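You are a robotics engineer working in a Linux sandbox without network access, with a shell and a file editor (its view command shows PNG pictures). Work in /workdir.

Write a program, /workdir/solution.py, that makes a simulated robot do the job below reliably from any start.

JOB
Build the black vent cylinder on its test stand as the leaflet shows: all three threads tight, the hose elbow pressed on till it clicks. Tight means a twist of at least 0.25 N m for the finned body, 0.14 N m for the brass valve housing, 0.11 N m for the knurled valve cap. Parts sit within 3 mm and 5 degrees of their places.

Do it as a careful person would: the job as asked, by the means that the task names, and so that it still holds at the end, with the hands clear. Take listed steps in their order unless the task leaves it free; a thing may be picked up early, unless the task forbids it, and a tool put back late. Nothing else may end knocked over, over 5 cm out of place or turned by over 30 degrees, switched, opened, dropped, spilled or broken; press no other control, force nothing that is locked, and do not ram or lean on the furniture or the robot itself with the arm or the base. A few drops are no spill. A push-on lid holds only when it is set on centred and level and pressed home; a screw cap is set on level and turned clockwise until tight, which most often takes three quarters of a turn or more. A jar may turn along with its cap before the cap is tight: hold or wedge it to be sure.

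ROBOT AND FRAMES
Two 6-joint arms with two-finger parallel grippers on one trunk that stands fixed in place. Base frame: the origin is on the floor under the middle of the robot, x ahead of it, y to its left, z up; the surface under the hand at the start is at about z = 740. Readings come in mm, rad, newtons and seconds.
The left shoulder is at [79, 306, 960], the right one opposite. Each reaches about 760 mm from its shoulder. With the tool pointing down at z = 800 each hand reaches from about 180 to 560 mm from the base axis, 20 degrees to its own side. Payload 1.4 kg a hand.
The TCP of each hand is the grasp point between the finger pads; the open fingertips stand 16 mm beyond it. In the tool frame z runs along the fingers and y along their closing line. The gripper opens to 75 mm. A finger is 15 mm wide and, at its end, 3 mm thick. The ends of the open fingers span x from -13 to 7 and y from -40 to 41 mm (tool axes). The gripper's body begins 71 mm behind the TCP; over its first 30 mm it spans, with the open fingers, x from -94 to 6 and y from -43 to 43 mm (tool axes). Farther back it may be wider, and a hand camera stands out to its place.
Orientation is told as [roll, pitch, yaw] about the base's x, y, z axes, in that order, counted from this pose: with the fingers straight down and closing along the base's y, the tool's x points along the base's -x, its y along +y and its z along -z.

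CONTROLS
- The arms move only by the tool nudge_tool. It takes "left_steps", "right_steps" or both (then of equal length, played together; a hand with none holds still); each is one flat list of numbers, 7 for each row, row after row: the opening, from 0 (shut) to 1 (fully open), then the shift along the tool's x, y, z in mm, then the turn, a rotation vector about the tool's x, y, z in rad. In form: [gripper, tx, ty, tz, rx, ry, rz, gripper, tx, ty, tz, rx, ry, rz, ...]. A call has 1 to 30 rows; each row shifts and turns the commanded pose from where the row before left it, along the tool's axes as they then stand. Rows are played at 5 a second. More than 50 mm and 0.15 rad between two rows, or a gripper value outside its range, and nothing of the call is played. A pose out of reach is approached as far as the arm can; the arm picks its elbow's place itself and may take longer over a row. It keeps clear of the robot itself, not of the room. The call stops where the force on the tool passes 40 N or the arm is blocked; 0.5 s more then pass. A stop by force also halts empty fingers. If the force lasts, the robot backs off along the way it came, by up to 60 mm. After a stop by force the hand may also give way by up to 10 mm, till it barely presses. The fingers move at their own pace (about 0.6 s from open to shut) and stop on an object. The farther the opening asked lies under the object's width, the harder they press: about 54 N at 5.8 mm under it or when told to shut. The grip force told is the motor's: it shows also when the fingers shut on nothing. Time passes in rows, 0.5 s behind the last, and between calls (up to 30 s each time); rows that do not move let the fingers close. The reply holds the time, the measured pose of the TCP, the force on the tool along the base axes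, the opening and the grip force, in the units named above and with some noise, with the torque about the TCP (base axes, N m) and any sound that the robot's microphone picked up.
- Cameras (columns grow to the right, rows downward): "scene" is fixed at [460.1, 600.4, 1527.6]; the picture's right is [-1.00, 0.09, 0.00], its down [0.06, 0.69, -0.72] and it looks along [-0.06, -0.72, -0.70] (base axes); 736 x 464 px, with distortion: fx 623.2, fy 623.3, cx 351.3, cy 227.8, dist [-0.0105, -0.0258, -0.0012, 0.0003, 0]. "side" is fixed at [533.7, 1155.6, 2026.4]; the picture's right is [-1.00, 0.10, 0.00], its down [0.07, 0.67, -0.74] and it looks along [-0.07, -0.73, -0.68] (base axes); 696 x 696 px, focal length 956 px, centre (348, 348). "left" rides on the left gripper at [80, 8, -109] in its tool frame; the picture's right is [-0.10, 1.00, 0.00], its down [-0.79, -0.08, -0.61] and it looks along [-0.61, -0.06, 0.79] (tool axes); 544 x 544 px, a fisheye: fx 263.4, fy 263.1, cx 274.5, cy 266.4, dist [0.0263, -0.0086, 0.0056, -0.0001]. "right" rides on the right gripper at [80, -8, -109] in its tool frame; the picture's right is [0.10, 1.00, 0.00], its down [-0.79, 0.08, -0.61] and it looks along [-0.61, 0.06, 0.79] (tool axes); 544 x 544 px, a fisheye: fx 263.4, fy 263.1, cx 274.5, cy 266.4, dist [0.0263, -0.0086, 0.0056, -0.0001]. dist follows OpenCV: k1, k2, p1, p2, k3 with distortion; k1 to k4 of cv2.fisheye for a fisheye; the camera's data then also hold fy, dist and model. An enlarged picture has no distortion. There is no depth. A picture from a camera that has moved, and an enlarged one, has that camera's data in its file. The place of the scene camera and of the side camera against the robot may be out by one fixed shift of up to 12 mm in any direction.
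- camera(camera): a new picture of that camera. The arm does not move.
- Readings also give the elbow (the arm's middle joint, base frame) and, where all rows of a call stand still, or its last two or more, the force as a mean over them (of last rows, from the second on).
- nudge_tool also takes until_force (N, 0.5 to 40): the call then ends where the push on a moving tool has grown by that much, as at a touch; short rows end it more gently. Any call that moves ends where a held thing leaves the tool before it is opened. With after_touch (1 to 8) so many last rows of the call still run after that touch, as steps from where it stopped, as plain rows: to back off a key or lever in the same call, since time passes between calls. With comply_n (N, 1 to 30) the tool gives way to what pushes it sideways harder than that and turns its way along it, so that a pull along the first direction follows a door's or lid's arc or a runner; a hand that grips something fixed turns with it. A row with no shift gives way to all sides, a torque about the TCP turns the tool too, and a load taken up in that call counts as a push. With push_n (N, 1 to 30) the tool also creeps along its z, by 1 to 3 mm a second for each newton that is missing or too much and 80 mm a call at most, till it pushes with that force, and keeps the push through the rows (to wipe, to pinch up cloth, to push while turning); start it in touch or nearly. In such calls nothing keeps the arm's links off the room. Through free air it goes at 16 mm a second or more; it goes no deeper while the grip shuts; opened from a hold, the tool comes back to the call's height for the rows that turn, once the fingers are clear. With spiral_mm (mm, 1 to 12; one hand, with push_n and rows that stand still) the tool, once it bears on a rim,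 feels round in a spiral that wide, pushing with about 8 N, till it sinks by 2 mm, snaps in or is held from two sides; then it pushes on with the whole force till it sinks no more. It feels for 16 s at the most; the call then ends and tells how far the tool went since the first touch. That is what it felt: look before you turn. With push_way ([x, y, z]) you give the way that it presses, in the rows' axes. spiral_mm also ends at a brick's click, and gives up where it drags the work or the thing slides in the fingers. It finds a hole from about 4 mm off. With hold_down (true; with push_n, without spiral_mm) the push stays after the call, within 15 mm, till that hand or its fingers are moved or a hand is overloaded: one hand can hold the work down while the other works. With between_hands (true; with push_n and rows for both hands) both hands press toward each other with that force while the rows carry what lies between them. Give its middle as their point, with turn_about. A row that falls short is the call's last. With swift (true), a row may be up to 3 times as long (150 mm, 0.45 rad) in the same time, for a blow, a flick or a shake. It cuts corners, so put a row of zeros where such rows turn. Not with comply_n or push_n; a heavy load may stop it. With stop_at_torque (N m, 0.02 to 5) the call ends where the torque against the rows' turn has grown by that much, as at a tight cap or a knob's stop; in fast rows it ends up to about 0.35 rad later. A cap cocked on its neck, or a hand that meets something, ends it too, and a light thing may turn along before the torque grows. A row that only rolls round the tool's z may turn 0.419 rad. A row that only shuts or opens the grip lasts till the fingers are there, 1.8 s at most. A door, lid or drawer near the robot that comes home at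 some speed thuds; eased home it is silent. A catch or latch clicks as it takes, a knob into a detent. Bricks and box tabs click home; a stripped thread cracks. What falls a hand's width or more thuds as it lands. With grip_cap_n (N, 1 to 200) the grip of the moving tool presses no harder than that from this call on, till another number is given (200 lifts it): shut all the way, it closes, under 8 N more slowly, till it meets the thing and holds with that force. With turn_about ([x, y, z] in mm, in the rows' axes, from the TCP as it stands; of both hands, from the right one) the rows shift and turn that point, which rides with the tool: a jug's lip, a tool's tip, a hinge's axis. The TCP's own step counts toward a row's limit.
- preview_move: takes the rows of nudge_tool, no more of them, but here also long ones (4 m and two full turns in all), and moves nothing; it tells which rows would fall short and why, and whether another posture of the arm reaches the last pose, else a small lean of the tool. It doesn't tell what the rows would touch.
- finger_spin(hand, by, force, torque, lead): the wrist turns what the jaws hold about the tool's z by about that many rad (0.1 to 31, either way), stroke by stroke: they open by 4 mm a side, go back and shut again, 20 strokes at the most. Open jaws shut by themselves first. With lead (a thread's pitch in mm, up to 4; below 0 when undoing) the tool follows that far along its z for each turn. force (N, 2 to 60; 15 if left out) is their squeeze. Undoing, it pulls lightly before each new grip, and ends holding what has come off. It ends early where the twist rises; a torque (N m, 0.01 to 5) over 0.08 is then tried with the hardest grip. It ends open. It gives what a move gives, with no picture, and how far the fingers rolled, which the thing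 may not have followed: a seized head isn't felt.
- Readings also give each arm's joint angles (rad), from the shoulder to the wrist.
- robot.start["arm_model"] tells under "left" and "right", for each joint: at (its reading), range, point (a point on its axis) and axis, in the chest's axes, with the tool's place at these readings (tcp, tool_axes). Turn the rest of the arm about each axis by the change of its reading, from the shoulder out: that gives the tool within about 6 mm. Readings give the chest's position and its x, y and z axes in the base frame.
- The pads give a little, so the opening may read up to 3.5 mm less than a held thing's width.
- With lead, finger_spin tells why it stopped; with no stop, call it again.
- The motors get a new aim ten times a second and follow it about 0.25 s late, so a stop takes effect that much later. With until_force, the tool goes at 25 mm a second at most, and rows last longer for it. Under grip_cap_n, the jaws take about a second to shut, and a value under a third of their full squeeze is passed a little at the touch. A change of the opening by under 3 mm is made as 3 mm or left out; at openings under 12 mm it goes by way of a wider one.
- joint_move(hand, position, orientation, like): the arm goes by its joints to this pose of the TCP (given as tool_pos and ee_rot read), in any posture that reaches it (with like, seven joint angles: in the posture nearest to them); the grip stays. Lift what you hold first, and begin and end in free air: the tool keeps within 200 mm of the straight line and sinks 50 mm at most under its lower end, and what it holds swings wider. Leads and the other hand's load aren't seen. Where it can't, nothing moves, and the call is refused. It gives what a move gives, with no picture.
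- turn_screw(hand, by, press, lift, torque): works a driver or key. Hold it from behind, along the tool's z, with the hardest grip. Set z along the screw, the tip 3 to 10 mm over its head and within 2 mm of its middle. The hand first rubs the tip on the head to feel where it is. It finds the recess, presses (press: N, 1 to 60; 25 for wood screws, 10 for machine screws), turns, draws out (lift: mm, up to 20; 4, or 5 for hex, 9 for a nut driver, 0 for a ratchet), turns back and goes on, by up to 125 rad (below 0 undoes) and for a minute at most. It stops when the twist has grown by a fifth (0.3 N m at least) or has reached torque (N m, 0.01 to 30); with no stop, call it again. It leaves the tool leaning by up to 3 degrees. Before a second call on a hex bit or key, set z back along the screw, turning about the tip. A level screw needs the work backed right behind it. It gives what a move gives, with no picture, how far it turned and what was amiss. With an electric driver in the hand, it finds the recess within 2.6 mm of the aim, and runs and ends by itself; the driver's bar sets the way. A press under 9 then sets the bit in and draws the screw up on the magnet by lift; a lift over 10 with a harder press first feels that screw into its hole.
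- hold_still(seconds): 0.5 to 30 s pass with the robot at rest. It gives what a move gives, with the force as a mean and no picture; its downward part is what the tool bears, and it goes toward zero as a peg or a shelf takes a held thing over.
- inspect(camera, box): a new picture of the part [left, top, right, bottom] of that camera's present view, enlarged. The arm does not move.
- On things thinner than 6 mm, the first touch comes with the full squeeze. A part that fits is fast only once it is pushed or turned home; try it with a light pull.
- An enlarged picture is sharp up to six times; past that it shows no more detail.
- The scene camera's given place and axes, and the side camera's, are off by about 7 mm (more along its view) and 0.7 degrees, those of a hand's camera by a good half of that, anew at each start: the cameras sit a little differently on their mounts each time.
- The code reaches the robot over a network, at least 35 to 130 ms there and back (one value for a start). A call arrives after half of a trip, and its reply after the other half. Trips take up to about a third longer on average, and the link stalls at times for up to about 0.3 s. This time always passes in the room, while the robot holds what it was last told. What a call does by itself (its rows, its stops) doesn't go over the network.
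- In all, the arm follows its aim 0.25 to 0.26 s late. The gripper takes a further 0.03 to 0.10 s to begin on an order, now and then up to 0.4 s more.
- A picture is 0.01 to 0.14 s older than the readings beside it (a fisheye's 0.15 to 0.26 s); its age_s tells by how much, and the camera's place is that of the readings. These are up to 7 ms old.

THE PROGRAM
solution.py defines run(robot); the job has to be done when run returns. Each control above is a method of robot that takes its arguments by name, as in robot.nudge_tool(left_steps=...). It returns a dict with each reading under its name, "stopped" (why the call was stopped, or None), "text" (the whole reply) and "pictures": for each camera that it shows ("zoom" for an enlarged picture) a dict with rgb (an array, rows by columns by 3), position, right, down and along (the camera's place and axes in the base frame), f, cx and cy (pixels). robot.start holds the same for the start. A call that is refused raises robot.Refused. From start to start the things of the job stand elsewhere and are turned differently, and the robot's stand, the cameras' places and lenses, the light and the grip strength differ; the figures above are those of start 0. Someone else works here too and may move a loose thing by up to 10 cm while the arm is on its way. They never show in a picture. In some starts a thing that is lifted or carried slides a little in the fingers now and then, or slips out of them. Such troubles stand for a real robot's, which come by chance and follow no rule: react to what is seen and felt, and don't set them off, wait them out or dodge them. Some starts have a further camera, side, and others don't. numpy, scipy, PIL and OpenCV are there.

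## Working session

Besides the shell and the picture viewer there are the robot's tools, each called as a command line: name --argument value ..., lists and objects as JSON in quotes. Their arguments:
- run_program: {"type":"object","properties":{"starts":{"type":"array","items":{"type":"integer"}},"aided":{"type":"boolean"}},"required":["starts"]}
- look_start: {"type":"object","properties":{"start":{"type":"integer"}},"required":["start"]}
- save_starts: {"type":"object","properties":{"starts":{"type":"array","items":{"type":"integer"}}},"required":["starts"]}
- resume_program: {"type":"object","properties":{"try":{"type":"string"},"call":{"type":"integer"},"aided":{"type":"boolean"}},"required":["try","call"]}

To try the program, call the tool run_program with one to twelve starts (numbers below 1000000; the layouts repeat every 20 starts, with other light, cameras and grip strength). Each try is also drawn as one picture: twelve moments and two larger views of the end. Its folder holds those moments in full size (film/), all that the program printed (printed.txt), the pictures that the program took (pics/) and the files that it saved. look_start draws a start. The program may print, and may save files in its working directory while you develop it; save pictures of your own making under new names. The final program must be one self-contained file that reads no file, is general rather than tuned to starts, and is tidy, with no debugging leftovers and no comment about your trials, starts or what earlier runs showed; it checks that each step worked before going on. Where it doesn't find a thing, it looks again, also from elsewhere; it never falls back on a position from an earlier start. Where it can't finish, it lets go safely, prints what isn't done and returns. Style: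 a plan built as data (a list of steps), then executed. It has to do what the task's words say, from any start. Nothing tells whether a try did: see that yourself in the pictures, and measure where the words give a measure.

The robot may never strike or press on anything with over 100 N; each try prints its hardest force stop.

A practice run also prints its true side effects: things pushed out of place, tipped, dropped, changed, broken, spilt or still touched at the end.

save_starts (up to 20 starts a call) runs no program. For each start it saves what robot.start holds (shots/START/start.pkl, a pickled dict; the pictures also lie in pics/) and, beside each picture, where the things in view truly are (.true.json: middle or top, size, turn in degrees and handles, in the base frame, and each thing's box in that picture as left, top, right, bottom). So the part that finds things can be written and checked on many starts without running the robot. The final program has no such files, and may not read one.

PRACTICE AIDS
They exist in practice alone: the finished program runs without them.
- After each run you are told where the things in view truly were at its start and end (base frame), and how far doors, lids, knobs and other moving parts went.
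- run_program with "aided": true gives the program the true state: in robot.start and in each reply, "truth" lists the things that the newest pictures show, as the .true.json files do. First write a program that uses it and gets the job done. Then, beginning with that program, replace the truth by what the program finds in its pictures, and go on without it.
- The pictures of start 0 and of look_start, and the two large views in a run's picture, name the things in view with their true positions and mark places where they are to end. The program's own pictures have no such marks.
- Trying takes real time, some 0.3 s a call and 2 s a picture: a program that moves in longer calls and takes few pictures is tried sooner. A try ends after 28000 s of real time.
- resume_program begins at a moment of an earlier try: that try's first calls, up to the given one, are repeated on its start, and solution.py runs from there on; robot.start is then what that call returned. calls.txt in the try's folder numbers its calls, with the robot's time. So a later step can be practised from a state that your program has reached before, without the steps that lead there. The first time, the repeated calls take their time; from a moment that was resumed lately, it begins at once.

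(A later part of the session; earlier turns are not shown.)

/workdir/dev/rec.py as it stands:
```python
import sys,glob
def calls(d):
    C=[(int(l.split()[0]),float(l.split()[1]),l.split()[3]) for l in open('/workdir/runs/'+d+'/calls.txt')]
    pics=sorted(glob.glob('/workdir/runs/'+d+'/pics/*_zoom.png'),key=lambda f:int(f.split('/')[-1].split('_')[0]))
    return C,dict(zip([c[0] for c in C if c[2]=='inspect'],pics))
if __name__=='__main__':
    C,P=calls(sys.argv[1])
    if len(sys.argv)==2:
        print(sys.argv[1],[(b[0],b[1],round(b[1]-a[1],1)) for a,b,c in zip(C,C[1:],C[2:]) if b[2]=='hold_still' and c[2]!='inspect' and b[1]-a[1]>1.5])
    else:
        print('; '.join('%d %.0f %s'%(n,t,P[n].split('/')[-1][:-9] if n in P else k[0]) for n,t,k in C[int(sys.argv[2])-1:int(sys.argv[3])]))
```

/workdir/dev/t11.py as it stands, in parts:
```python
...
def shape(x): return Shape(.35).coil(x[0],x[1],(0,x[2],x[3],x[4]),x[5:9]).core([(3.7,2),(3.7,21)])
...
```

View /workdir/tmp/m.png

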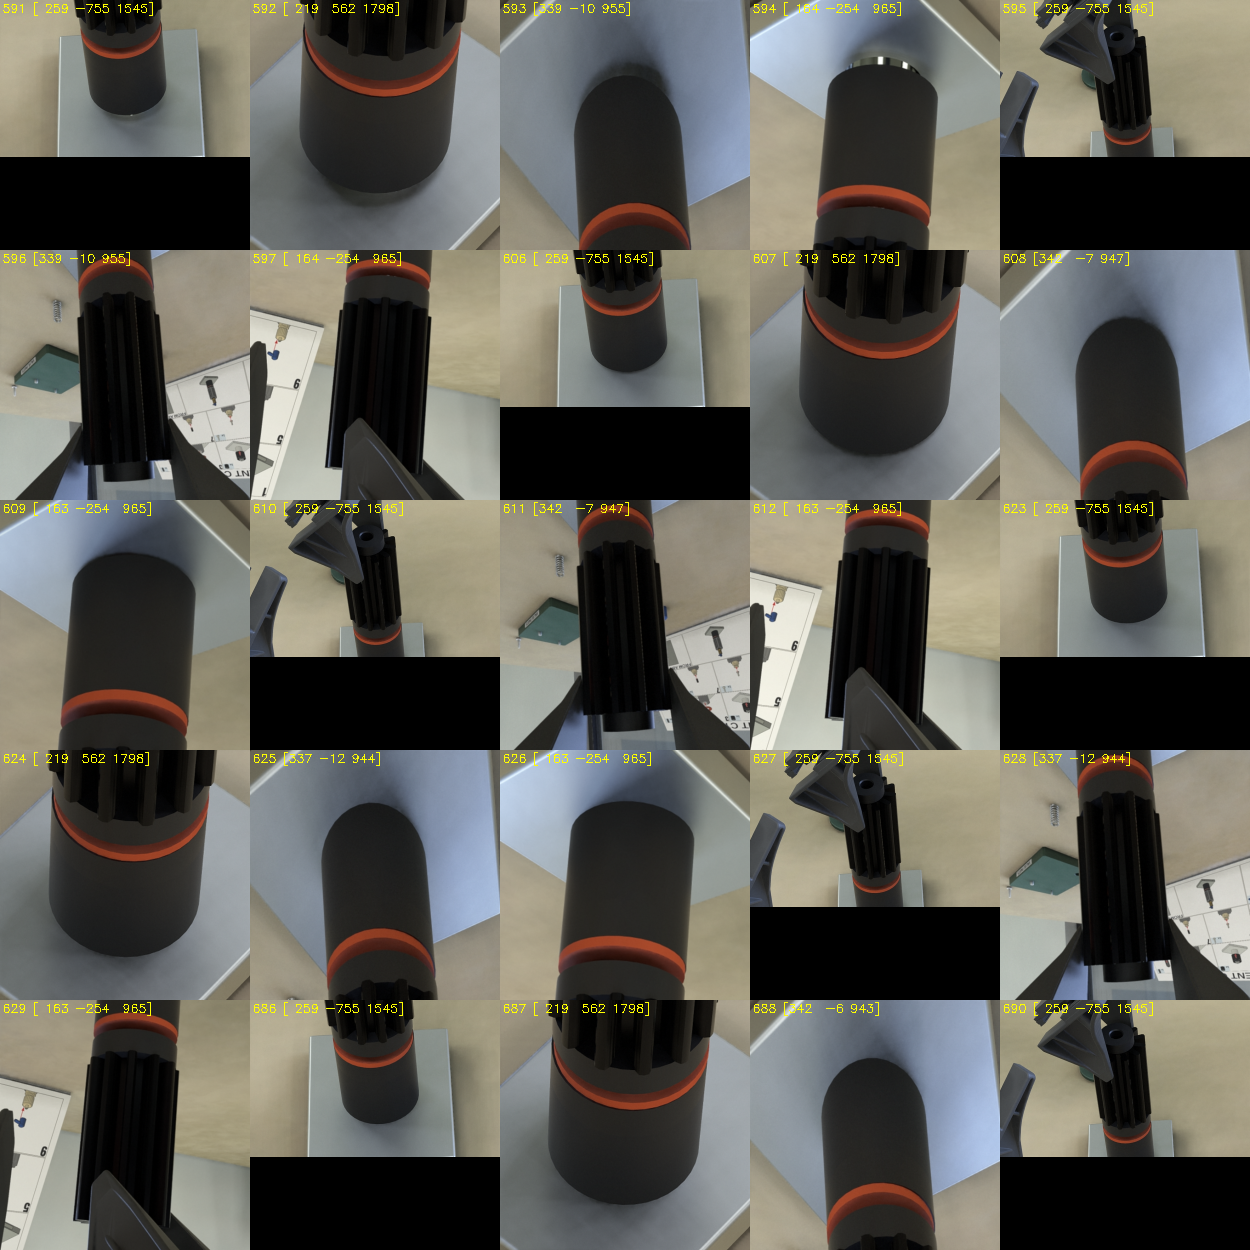

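```bash
cd /workdir; for d in runs/051_*; do echo $d $(stat -c %y $d/pics/000_scene.png | cut -c12-19) $(stat -c %y $d/film.png | cut -c12-19); done; for d in runs/048_* runs/049_* runs/050_*; do echo $d $(stat -c %y $d/film.png | cut -c12-19); done; nproc; grep -n "^def let_go" -A22 solution.py | cut -d- -f2-;  grep -n "^def check_stack" -A22 solution.py | cut -d- -f2-; grep -n "^def follow_load" -A25 solution.py | cut -d- -f2-; sed -n 1783,1870p solution.py; sed -n 1940,2026p solution.py
```

```text
runs/051_start603 00:00:00 00:00:00
runs/051_start604 00:00:00 00:00:00
runs/051_start606 00:00:00 00:00:00
runs/051_start608 00:00:00 00:00:00
runs/051_start609 00:00:00 00:00:00
runs/051_start611 00:00:00 00:00:00
runs/051_start612 00:00:00 00:00:00
runs/051_start614 00:00:00 00:00:00
runs/051_start615 00:00:00 00:00:00
runs/051_start617 00:00:00 00:00:00
runs/051_start619 00:00:00 00:00:00
runs/051_start620 00:00:00 00:00:00
runs/048_start504 00:00:00
runs/048_start508 00:00:00
runs/049_start504 00:00:00
runs/050_start504 00:00:00
2
1447:def let_go(arm, parent, T, spread):
    """Leaves the held thing at T in a parent frame and lifts the hand off it."""
    thing = arm.held
    arm.follow([arm.solve(arm.goal)], force=-UP * thing.kind.weight)
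    arm.held = None
    arm.grip(thing.hold.opening)
    thing.put(parent, T, spread, spin=.1)
    arm.glide(raised(arm.goal, thing.kind.headroom + HOVER))
    arm.retreat = None


def tip_lift(thing):
    """How far the fingertips reach below the foot of a held thing."""
    return max(0, -apply(inv(thing.T), FINGERTIP)[:, 2].min())


def set_down(arm, T, spins):
    cell, thing = arm.cell, arm.held
    lift = tip_lift(thing)
    T = spun(T, best_spin(arm, thing, inv(thing.T), [raised(T, lift), raised(T, 45)], spins)[1])
    arm.travel(raised(T, 45) @ inv(thing.T))
    arm.retreat = arm.goal
    for height in (20, 5):
1655:def check_stack(cell, part):
    """Looks at a part of the stack or, if that does not show, at the others."""
    if not cell.look(part) and not any(cell.look(thing) for thing in cell.stack[::-1]):
        raise Trouble("the stand is no longer where it was")


class Mating:
    """A held part on its way down the axis of the part that guides it."""

    def __init__(self, arm, guide, spin, hidden):
        self.arm, self.part, self.guide, self.spin, self.hidden = arm, arm.held, guide, spin, hidden

    def aim(self, height):
        return spun(self.guide.axis.pose(), self.spin) @ pose(UP * height) @ inv(self.part.T)

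    def offset(self):
        return apply(inv(self.guide.pose()), self.part.place())

    def watch(self):
        check_stack(self.arm.cell, self.guide)
        if self.offset()[2] > self.hidden:
            follow_load(self.arm)

1419:def follow_load(arm):
    """Looks how the held thing sits in the fingers by now. Tells whether it showed."""
    thing = arm.held
    if not thing.hold.fits(arm.width):
        raise Trouble(f"the {thing.name} has left the fingers")
    for slide in (1, 4, 10):
        saved = arm.cell.kalman.save()
        pivot = np.r_[np.cross((0, 1, 0), thing.T[:3, 3] - PINCH), 0, 1, 0]
        thing.loosen(slide * np.array([.3, .03, .4, .002, 0, .002]), slide * .008 * pivot)
        thing.unsettle(.02 * slide)
        seen = arm.cell.look(thing)
        if seen != 0:
            return seen
        arm.cell.kalman.restore(saved)
    return 0


def pick(thing, grasp):
    close_on(thing, grasp)
    arm, thing.hold = grasp.arm, grasp.hold
    doubt, T = 1 if upright(thing.pose()) else 3, inv(arm.hand.pose()) @ thing.pose()
    thing.put(arm.hand, thing.hold.settled(T), doubt * np.array([1, .25, 1, .006, .015, .006]), spin=.12)
    arm.held, thing.taken_from = thing, thing.pose()
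    arm.glide(raised(arm.goal, 45))
    arm.retreat = None
    follow_load(arm)


def press_home(cell, part):
    """Trues up the barb and presses harder and harder till the click. The nearer arm is the stiffer for that."""
    part = cell.things[part]
    park(cell)
    way = bearing(barb_way(cell))
    trued = spun(part.axis.pose(), way)
    for places, arms in itertools.product(([trued], []), ([cell.nearest_arm(part)], cell.arms)):
        grasp = best_grasp(arms, part, part.pose(), places)
        if grasp:
            break
    else:
        raise Trouble(f"no hand can get at the {part.name}")
    close_on(part, grasp)
    part.unsettle(.1)
    cell.look(part, [grasp.arm.camera, *cell.cameras])
    arm, turn = grasp.arm, wrap(way - bearing(part.pose()[:3, 0])) * len(places)
    grip, part.T = swung(arm.goal, part.place(), turn), spun(part.T, turn)
    arm.glide(grip)
    for force in (5, 10, 14, 17, 20, 22, 24, 26, 28, 31, 34):
        if "snap" in cell.heard or arm.follow([arm.solve(grip)], -UP * force):
            break
    arm.follow(3 * [arm.solve(grip)])
    arm.withdraw()
    if "snap" not in cell.heard:
        raise Trouble(f"the {part.name} did not click")


BRACE_HEIGHTS = {"sleeve": 39, "body": 24}


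def brace_pose(part, yaw, back=0.):
    """The hand lying nearly level round a part of the stack, or drawn back from there."""
    middle = apply(part.pose(), UP * BRACE_HEIGHTS[part.name])
    return hand_pose(middle - (2 + back) * heading(yaw) + .8 * back * UP, yaw, 1.21)


def stroke_pose(part, hold, yaw, lean):
    return grasp_pose(apply(part.pose(), UP * hold.low), yaw, lean)


def plan_strokes(cell, part, hold, braced):
    """The arm that turns, its lean, the yaws between which it can swing, and the yaw of the hand that holds."""
    options, blocks = [], cell.blocks(*cell.stack)
    for turner in cell.arms:
        holder = turner.other
        gap = holder.clearance(blocks, WIDEST, dip=15)
        effort, yaw = min((holder.effort(gap, *(brace_pose(braced, yaw, back) for back in (0, 30, 60))), yaw)
                          for yaw in holder.facing(part.place()) + np.linspace(-.9, .9, 13))
        if np.isinf(effort):
            continue
        gap = turner.clearance(blocks, hold.opening, beside=holder.solve(brace_pose(braced, yaw)))
        yaws = turner.facing(part.place()) + np.linspace(-1.6, 1.6, 17)
        for lean in np.arange(.1, .75, .07):
            poses = [stroke_pose(part, hold, a, lean) for a in yaws]
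            free = [turner.effort(gap, raised(T, -4), raised(T, 3)) < 3 for T in poses]
            for is_free, run in itertools.groupby(zip(free, yaws), key=lambda entry: entry[0]):
                span = [a for _, a in run]
                middle = raised(stroke_pose(part, hold, np.mean(span), lean), 45)
                if is_free and len(span) > 3 and turner.effort(gap, middle) < 3:
                    options.append((effort + 2 * abs(lean - .2) - np.ptp(span), turner, lean, span[0], span[-1], yaw))
    if not options:
        raise Trouble(f"the two hands cannot get at the {part.name}")
    return min(options, key=lambda option: option[0])[1:]


class Wrench:
    """A hand that turns a part of the stack stroke by stroke and feels the twist."""

    def __init__(self, arm, part, hold, lean, last, first):
        self.arm, self.part, self.hold, self.lean, self.last, self.first = arm, part, hold, lean, last, first
        self.yaw, self.twists, self.stops = (first + last) / 2, [.06], 0

    def aim(self, yaw, height=0.):
        return raised(stroke_pose(self.part, self.hold, yaw, self.lean), height)

    def twist(self):
        """The twist last felt, beyond that of the free run."""
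        return self.twists[-1] - np.percentile(self.twists, 40)

    def arrive(self):
        arm = self.arm
        arm.grip(self.hold.opening)
        arm.travel(self.aim(self.yaw, 45))
        arm.retreat = arm.goal
        arm.cell.stir()
        check_stack(arm.cell, self.part)
    part, braced = cell.things[part], cell.things[braced]
    take_stock(cell)
    turner, lean, last, first, side = plan_strokes(cell, part, hold, braced)
    brace(turner.other, braced, side)
    wrench = Wrench(turner, part, hold, lean, last, first)
    wrench.arrive()
    to_go, strained = (part.T[2, 3] - home) / pitch * TURN, 0
    while wrench.twist() < torque and strained < .9 and wrench.stops < 2:
        if to_go < -2.5 * TURN:
            raise Trouble(f"the {part.name} does not come tight")
        snug = wrench.stops > 0 or wrench.twist() > .35 * torque
        turned = wrench.turn(.07 if snug else max(to_go - .7 * TURN, .3), pitch * (to_go > 0))
        to_go, strained = to_go - turned, (strained + turned) * snug
    wrench.leave()
    turner.other.withdraw()
    if not seated(cell, part, home - 1.5, home + 1.2):
        raise Trouble(f"the {part.name} is not screwed home")


# --------------------------------------------------------------------------------------------------------- plan

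RETRIES = 8
BOSS = Hold(111.5, 34, FULL)
HEXAGON = Hold(13, 25.7, FULL, ALL_ROUND[::4])
KNURL = Hold(9, 26, FULL)

PLAN = [
    ("find the parts", [(survey, {})]),
    ("bring the stand within reach of both hands and slide the sleeve over its pipe", [
        (site_stand, {}),
        (mount, dict(part="sleeve", guide="stand", stops=[60], release=22.5, rest=20, firmest=4.5))]),
    ("lay the washer over the stud", [
        (mount, dict(part="washer", guide="sleeve", stops=[72], release=69, rest=58))]),
    ("screw on the finned body", [
        (mount, dict(part="body", guide="sleeve", stops=[72], release=69, rest=68, firmest=6., turn=1.)),
        (screw, dict(part="body", hold=BOSS, braced="sleeve", pitch=2, home=62.3, torque=.5))]),
    ("screw in the brass housing", [
        (mount, dict(part="housing", guide="body", stops=[123], release=118, rest=117, turn=1.)),
        (screw, dict(part="housing", hold=HEXAGON, braced="body", pitch=1.25, home=113.5, torque=.35))]),
    ("drop in the poppet, head down", [
        (mount, dict(part="poppet", guide="housing", stops=[38], release=30, rest=24, hidden=35, firmest=1.5))]),
    ("set the spring over the poppet", [
        (mount, dict(part="spring", guide="poppet", stops=[26], release=12, rest=5, firmest=1.5))]),
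    ("screw on the knurled cap", [
        (mount, dict(part="cap", guide="housing", stops=[52, 38], release=36.4, rest=35.5, turn=1.)),
        (screw, dict(part="cap", hold=KNURL, braced="body", pitch=1.25, home=32, torque=.28))]),
    ("press on the hose elbow till it clicks", [
        (mount, dict(part="elbow", guide="cap", stops=[34], release=28.5, rest=27.5)),
        (press_home, dict(part="elbow"))]),
    ("clear the hands", [(park, {})]),
]


def recover(cell):
    """Frees both hands after a step has gone wrong."""
    cell.call("hold_still", seconds=1.5)
    for arm in sorted(cell.arms, key=lambda arm: -arm.goal[2, 3]):
        if arm.held and not arm.held.hold.fits(arm.width):
            arm.held.known, arm.held = False, None
        arm.withdraw()
    park(cell)
    for arm in cell.arms:
        if arm.held:
            put_back(arm)


def attempt(cell, title, moves):
    """Tells whether the moves went through."""
    cell.patience = PATIENCE
    try:
        for skill, arguments in moves:
            skill(cell, **arguments)
        return True
    except (Trouble, np.linalg.LinAlgError) as trouble:
        print(f"{title}: {trouble}")
        return False


def run(robot):
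    cv2.setNumThreads(1)
    cell, recovery = Cell(robot), [(recover, {})]
    for number, (title, moves) in enumerate(PLAN):
        if not any(attempt(cell, title, lead + moves) for lead in [[], *RETRIES * [recovery]]):
            attempt(cell, "let go", recovery)
            print("Not done: " + "; ".join(title for title, _ in PLAN[number:]))
            return
    print("The vent cylinder is built.")
```

```bash
cd /workdir; python dev/rec.py 051_start603 440 530; cat tmp/stub_050.py 2>/dev/null | head -60; ls dev tmp/*.py | head -80
```

```text
440 346 n; 441 347 h; 442 347 479; 443 347 480; 444 347 481; 445 347 482; 446 348 483; 447 348 484; 448 348 485; 449 352 n; 450 356 n; 451 357 h; 452 357 489; 453 357 490; 454 357 491; 455 357 492; 456 357 493; 457 358 494; 458 358 495; 459 365 n; 460 366 h; 461 366 499; 462 367 n; 463 368 n; 464 370 h; 465 370 503; 466 372 n; 467 373 h; 468 373 506; 469 374 n; 470 375 n; 471 377 n; 472 378 n; 473 380 h; 474 380 512; 475 380 513; 476 380 514; 477 384 n; 478 385 n; 479 388 n; 480 389 h; 481 389 520; 482 389 521; 483 390 522; 484 390 523; 485 390 524; 486 390 525; 487 390 526; 488 392 n; 489 393 n; 490 394 n; 491 395 n; 492 396 h; 493 396 532; 494 396 533; 495 396 534; 496 397 535; 497 397 536; 498 397 537; 499 397 538; 500 399 n; 501 400 h; 502 400 541; 503 400 542; 504 400 543; 505 400 544; 506 400 545; 507 401 546; 508 401 547; 509 401 548; 510 403 n; 511 404 n; 512 405 n; 513 406 n; 514 407 n; 515 408 h; 516 408 556; 517 408 557; 518 408 558; 519 408 559; 520 409 560; 521 409 561; 522 409 562; 523 410 n; 524 411 n; 525 415 n; 526 416 h; 527 416 567; 528 417 568; 529 417 569; 530 417 570
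tmp/a401.py
tmp/lab.py
tmp/lab2.py
tmp/reach.py
tmp/solution_039.py
tmp/solution_044.py
tmp/solution_047.py
tmp/solution_051.py
tmp/stub_041.py
tmp/stub_045.py
tmp/stub_046.py
tmp/stub_048.py
tmp/stub_049.py

dev:
__pycache__
batch.py
batch2.py
build.sh
debug.py
dims.py
e1.py
e2.py
ed.py
finds.sh
kin.py
last.sh
leaf.py
lg.sh
main.py
mont.py
offcal.py
plan.py
quick.py
ramps.py
rec.py
rect.py
rect2.py
shapes.py
sheet.py
snap.py
stub.py
t1.py
t10.py
t11.py
t12.py
t13.py
t14.py
t15.py
t16.py
t17.py
t18.py
t19.py
t2.py
t20.py
t21.py
t22.py
t23.py
t24.py
t25.py
t26.py
t27.py
t28.py
t29.py
t3.py
t4.py
t5.py
t6.py
t7.py
t8.py
t9.py
top.py
vis.py
```

```bash
cd /workdir; cmp solution.py tmp/solution_051.py && echo unchanged; python - <<'EOF'
import cv2,numpy as np
ims=[]
for s in (604,606,608,609,611,612,614,615,617,619,620):
    im=cv2.imread(f'runs/051_start{s}/film.png')[400:600,960:1280]
    im=cv2.resize(im,None,fx=1.4,fy=1.4,interpolation=cv2.INTER_CUBIC);cv2.putText(im,str(s),(380,20),0,.6,(0,255,255),2);ims.append(im)
ims.append(0*ims[0])
cv2.imwrite('tmp/ends.png',np.vstack([np.hstack(ims[i:i+3]) for i in range(0,12,3)]))
import sys
sys.path.insert(0,'dev')
from rec import calls
rows=[]
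for s in (606,609):
    C,P=calls(f'051_start{s}')
    R=[b[0] for a,b,c in zip(C,C[1:],C[2:]) if b[2]=='hold_still' and c[2]!='inspect' and b[1]-a[1]>1.5]
    print(s,R)
    r=R[0]; ks=sorted(P); sel=[k for k in ks if k<r][-3:]+[k for k in ks if k>r][:27:3]
    row=[]
    for k in sel:
        im=cv2.imread(P[k]);f=210/max(im.shape);im=cv2.resize(im,None,fx=f,fy=f,interpolation=cv2.INTER_AREA)
        o=np.zeros((210,210,3),np.uint8);o[:im.shape[0],:im.shape[1]]=im[:210,:210];cv2.putText(o,f'{s} c{k}',(2,12),0,.4,(0,255,255));row.append(o)
    rows+=[np.hstack(row[:6]),np.hstack(row[6:12])]
cv2.imwrite('tmp/slips.png',np.vstack(rows))
EOF
```

```text
unchanged
606 [229]
609 [292, 682]
```

View /workdir/tmp/ends.png

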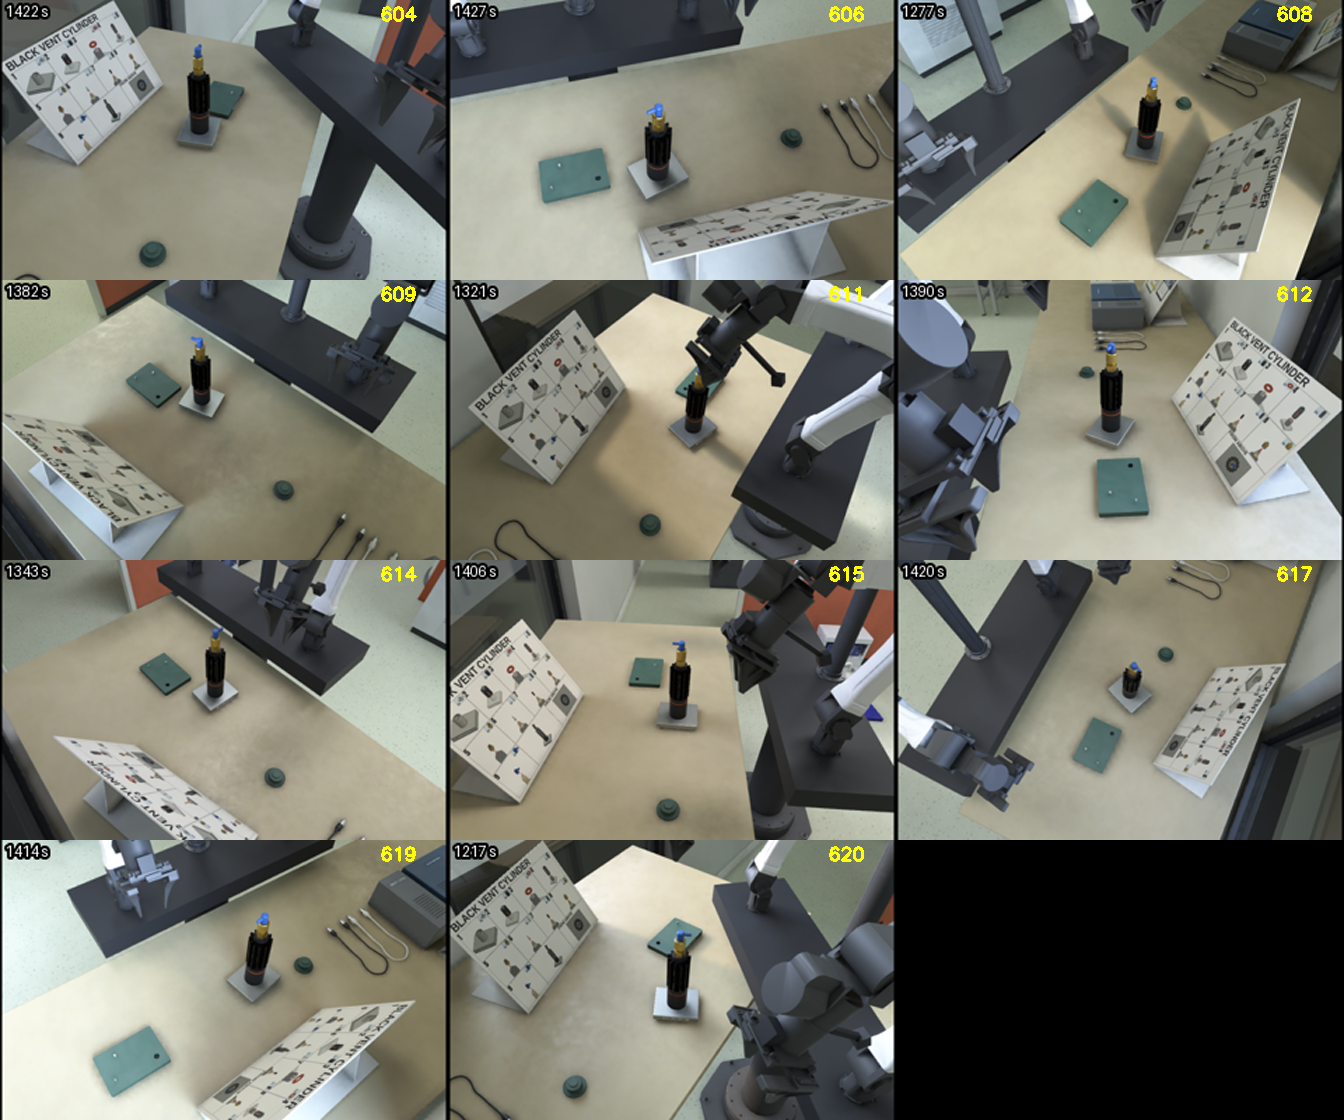

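View /workdir/tmp/slips.png

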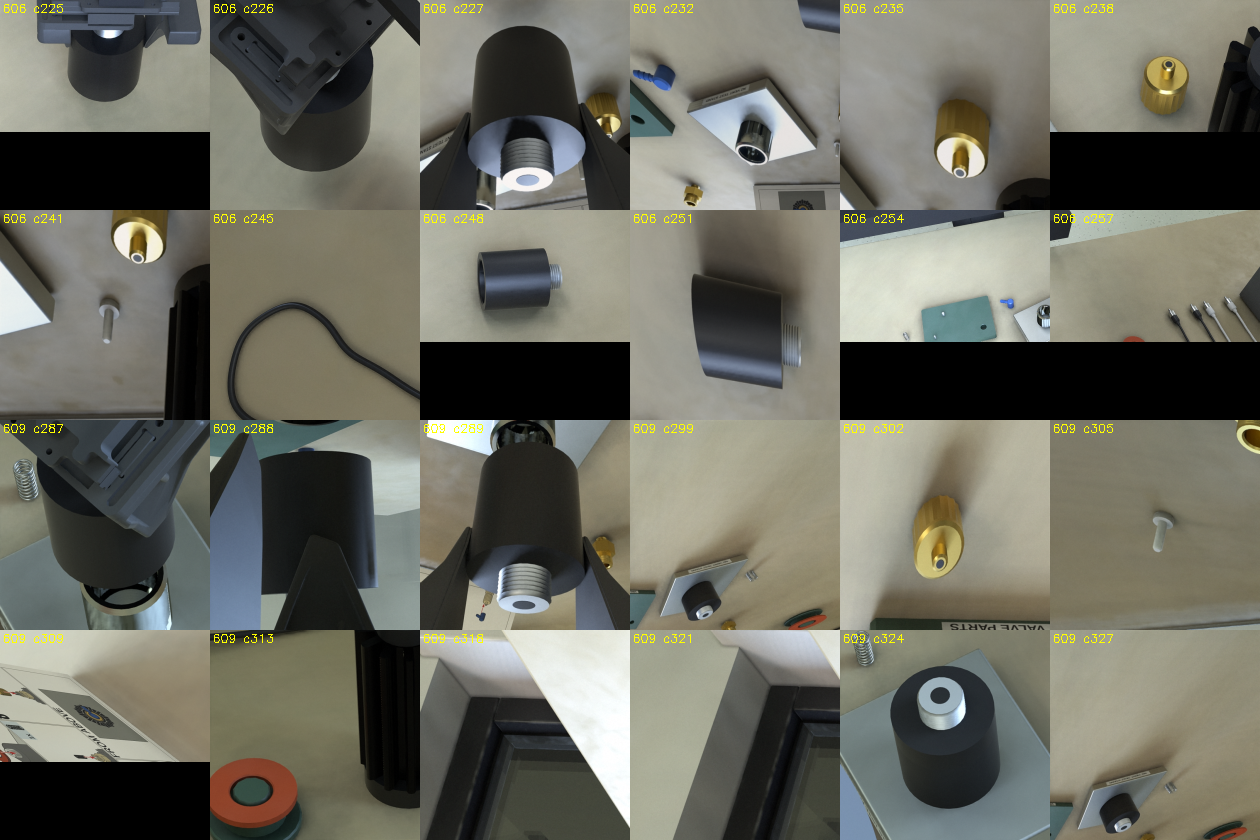

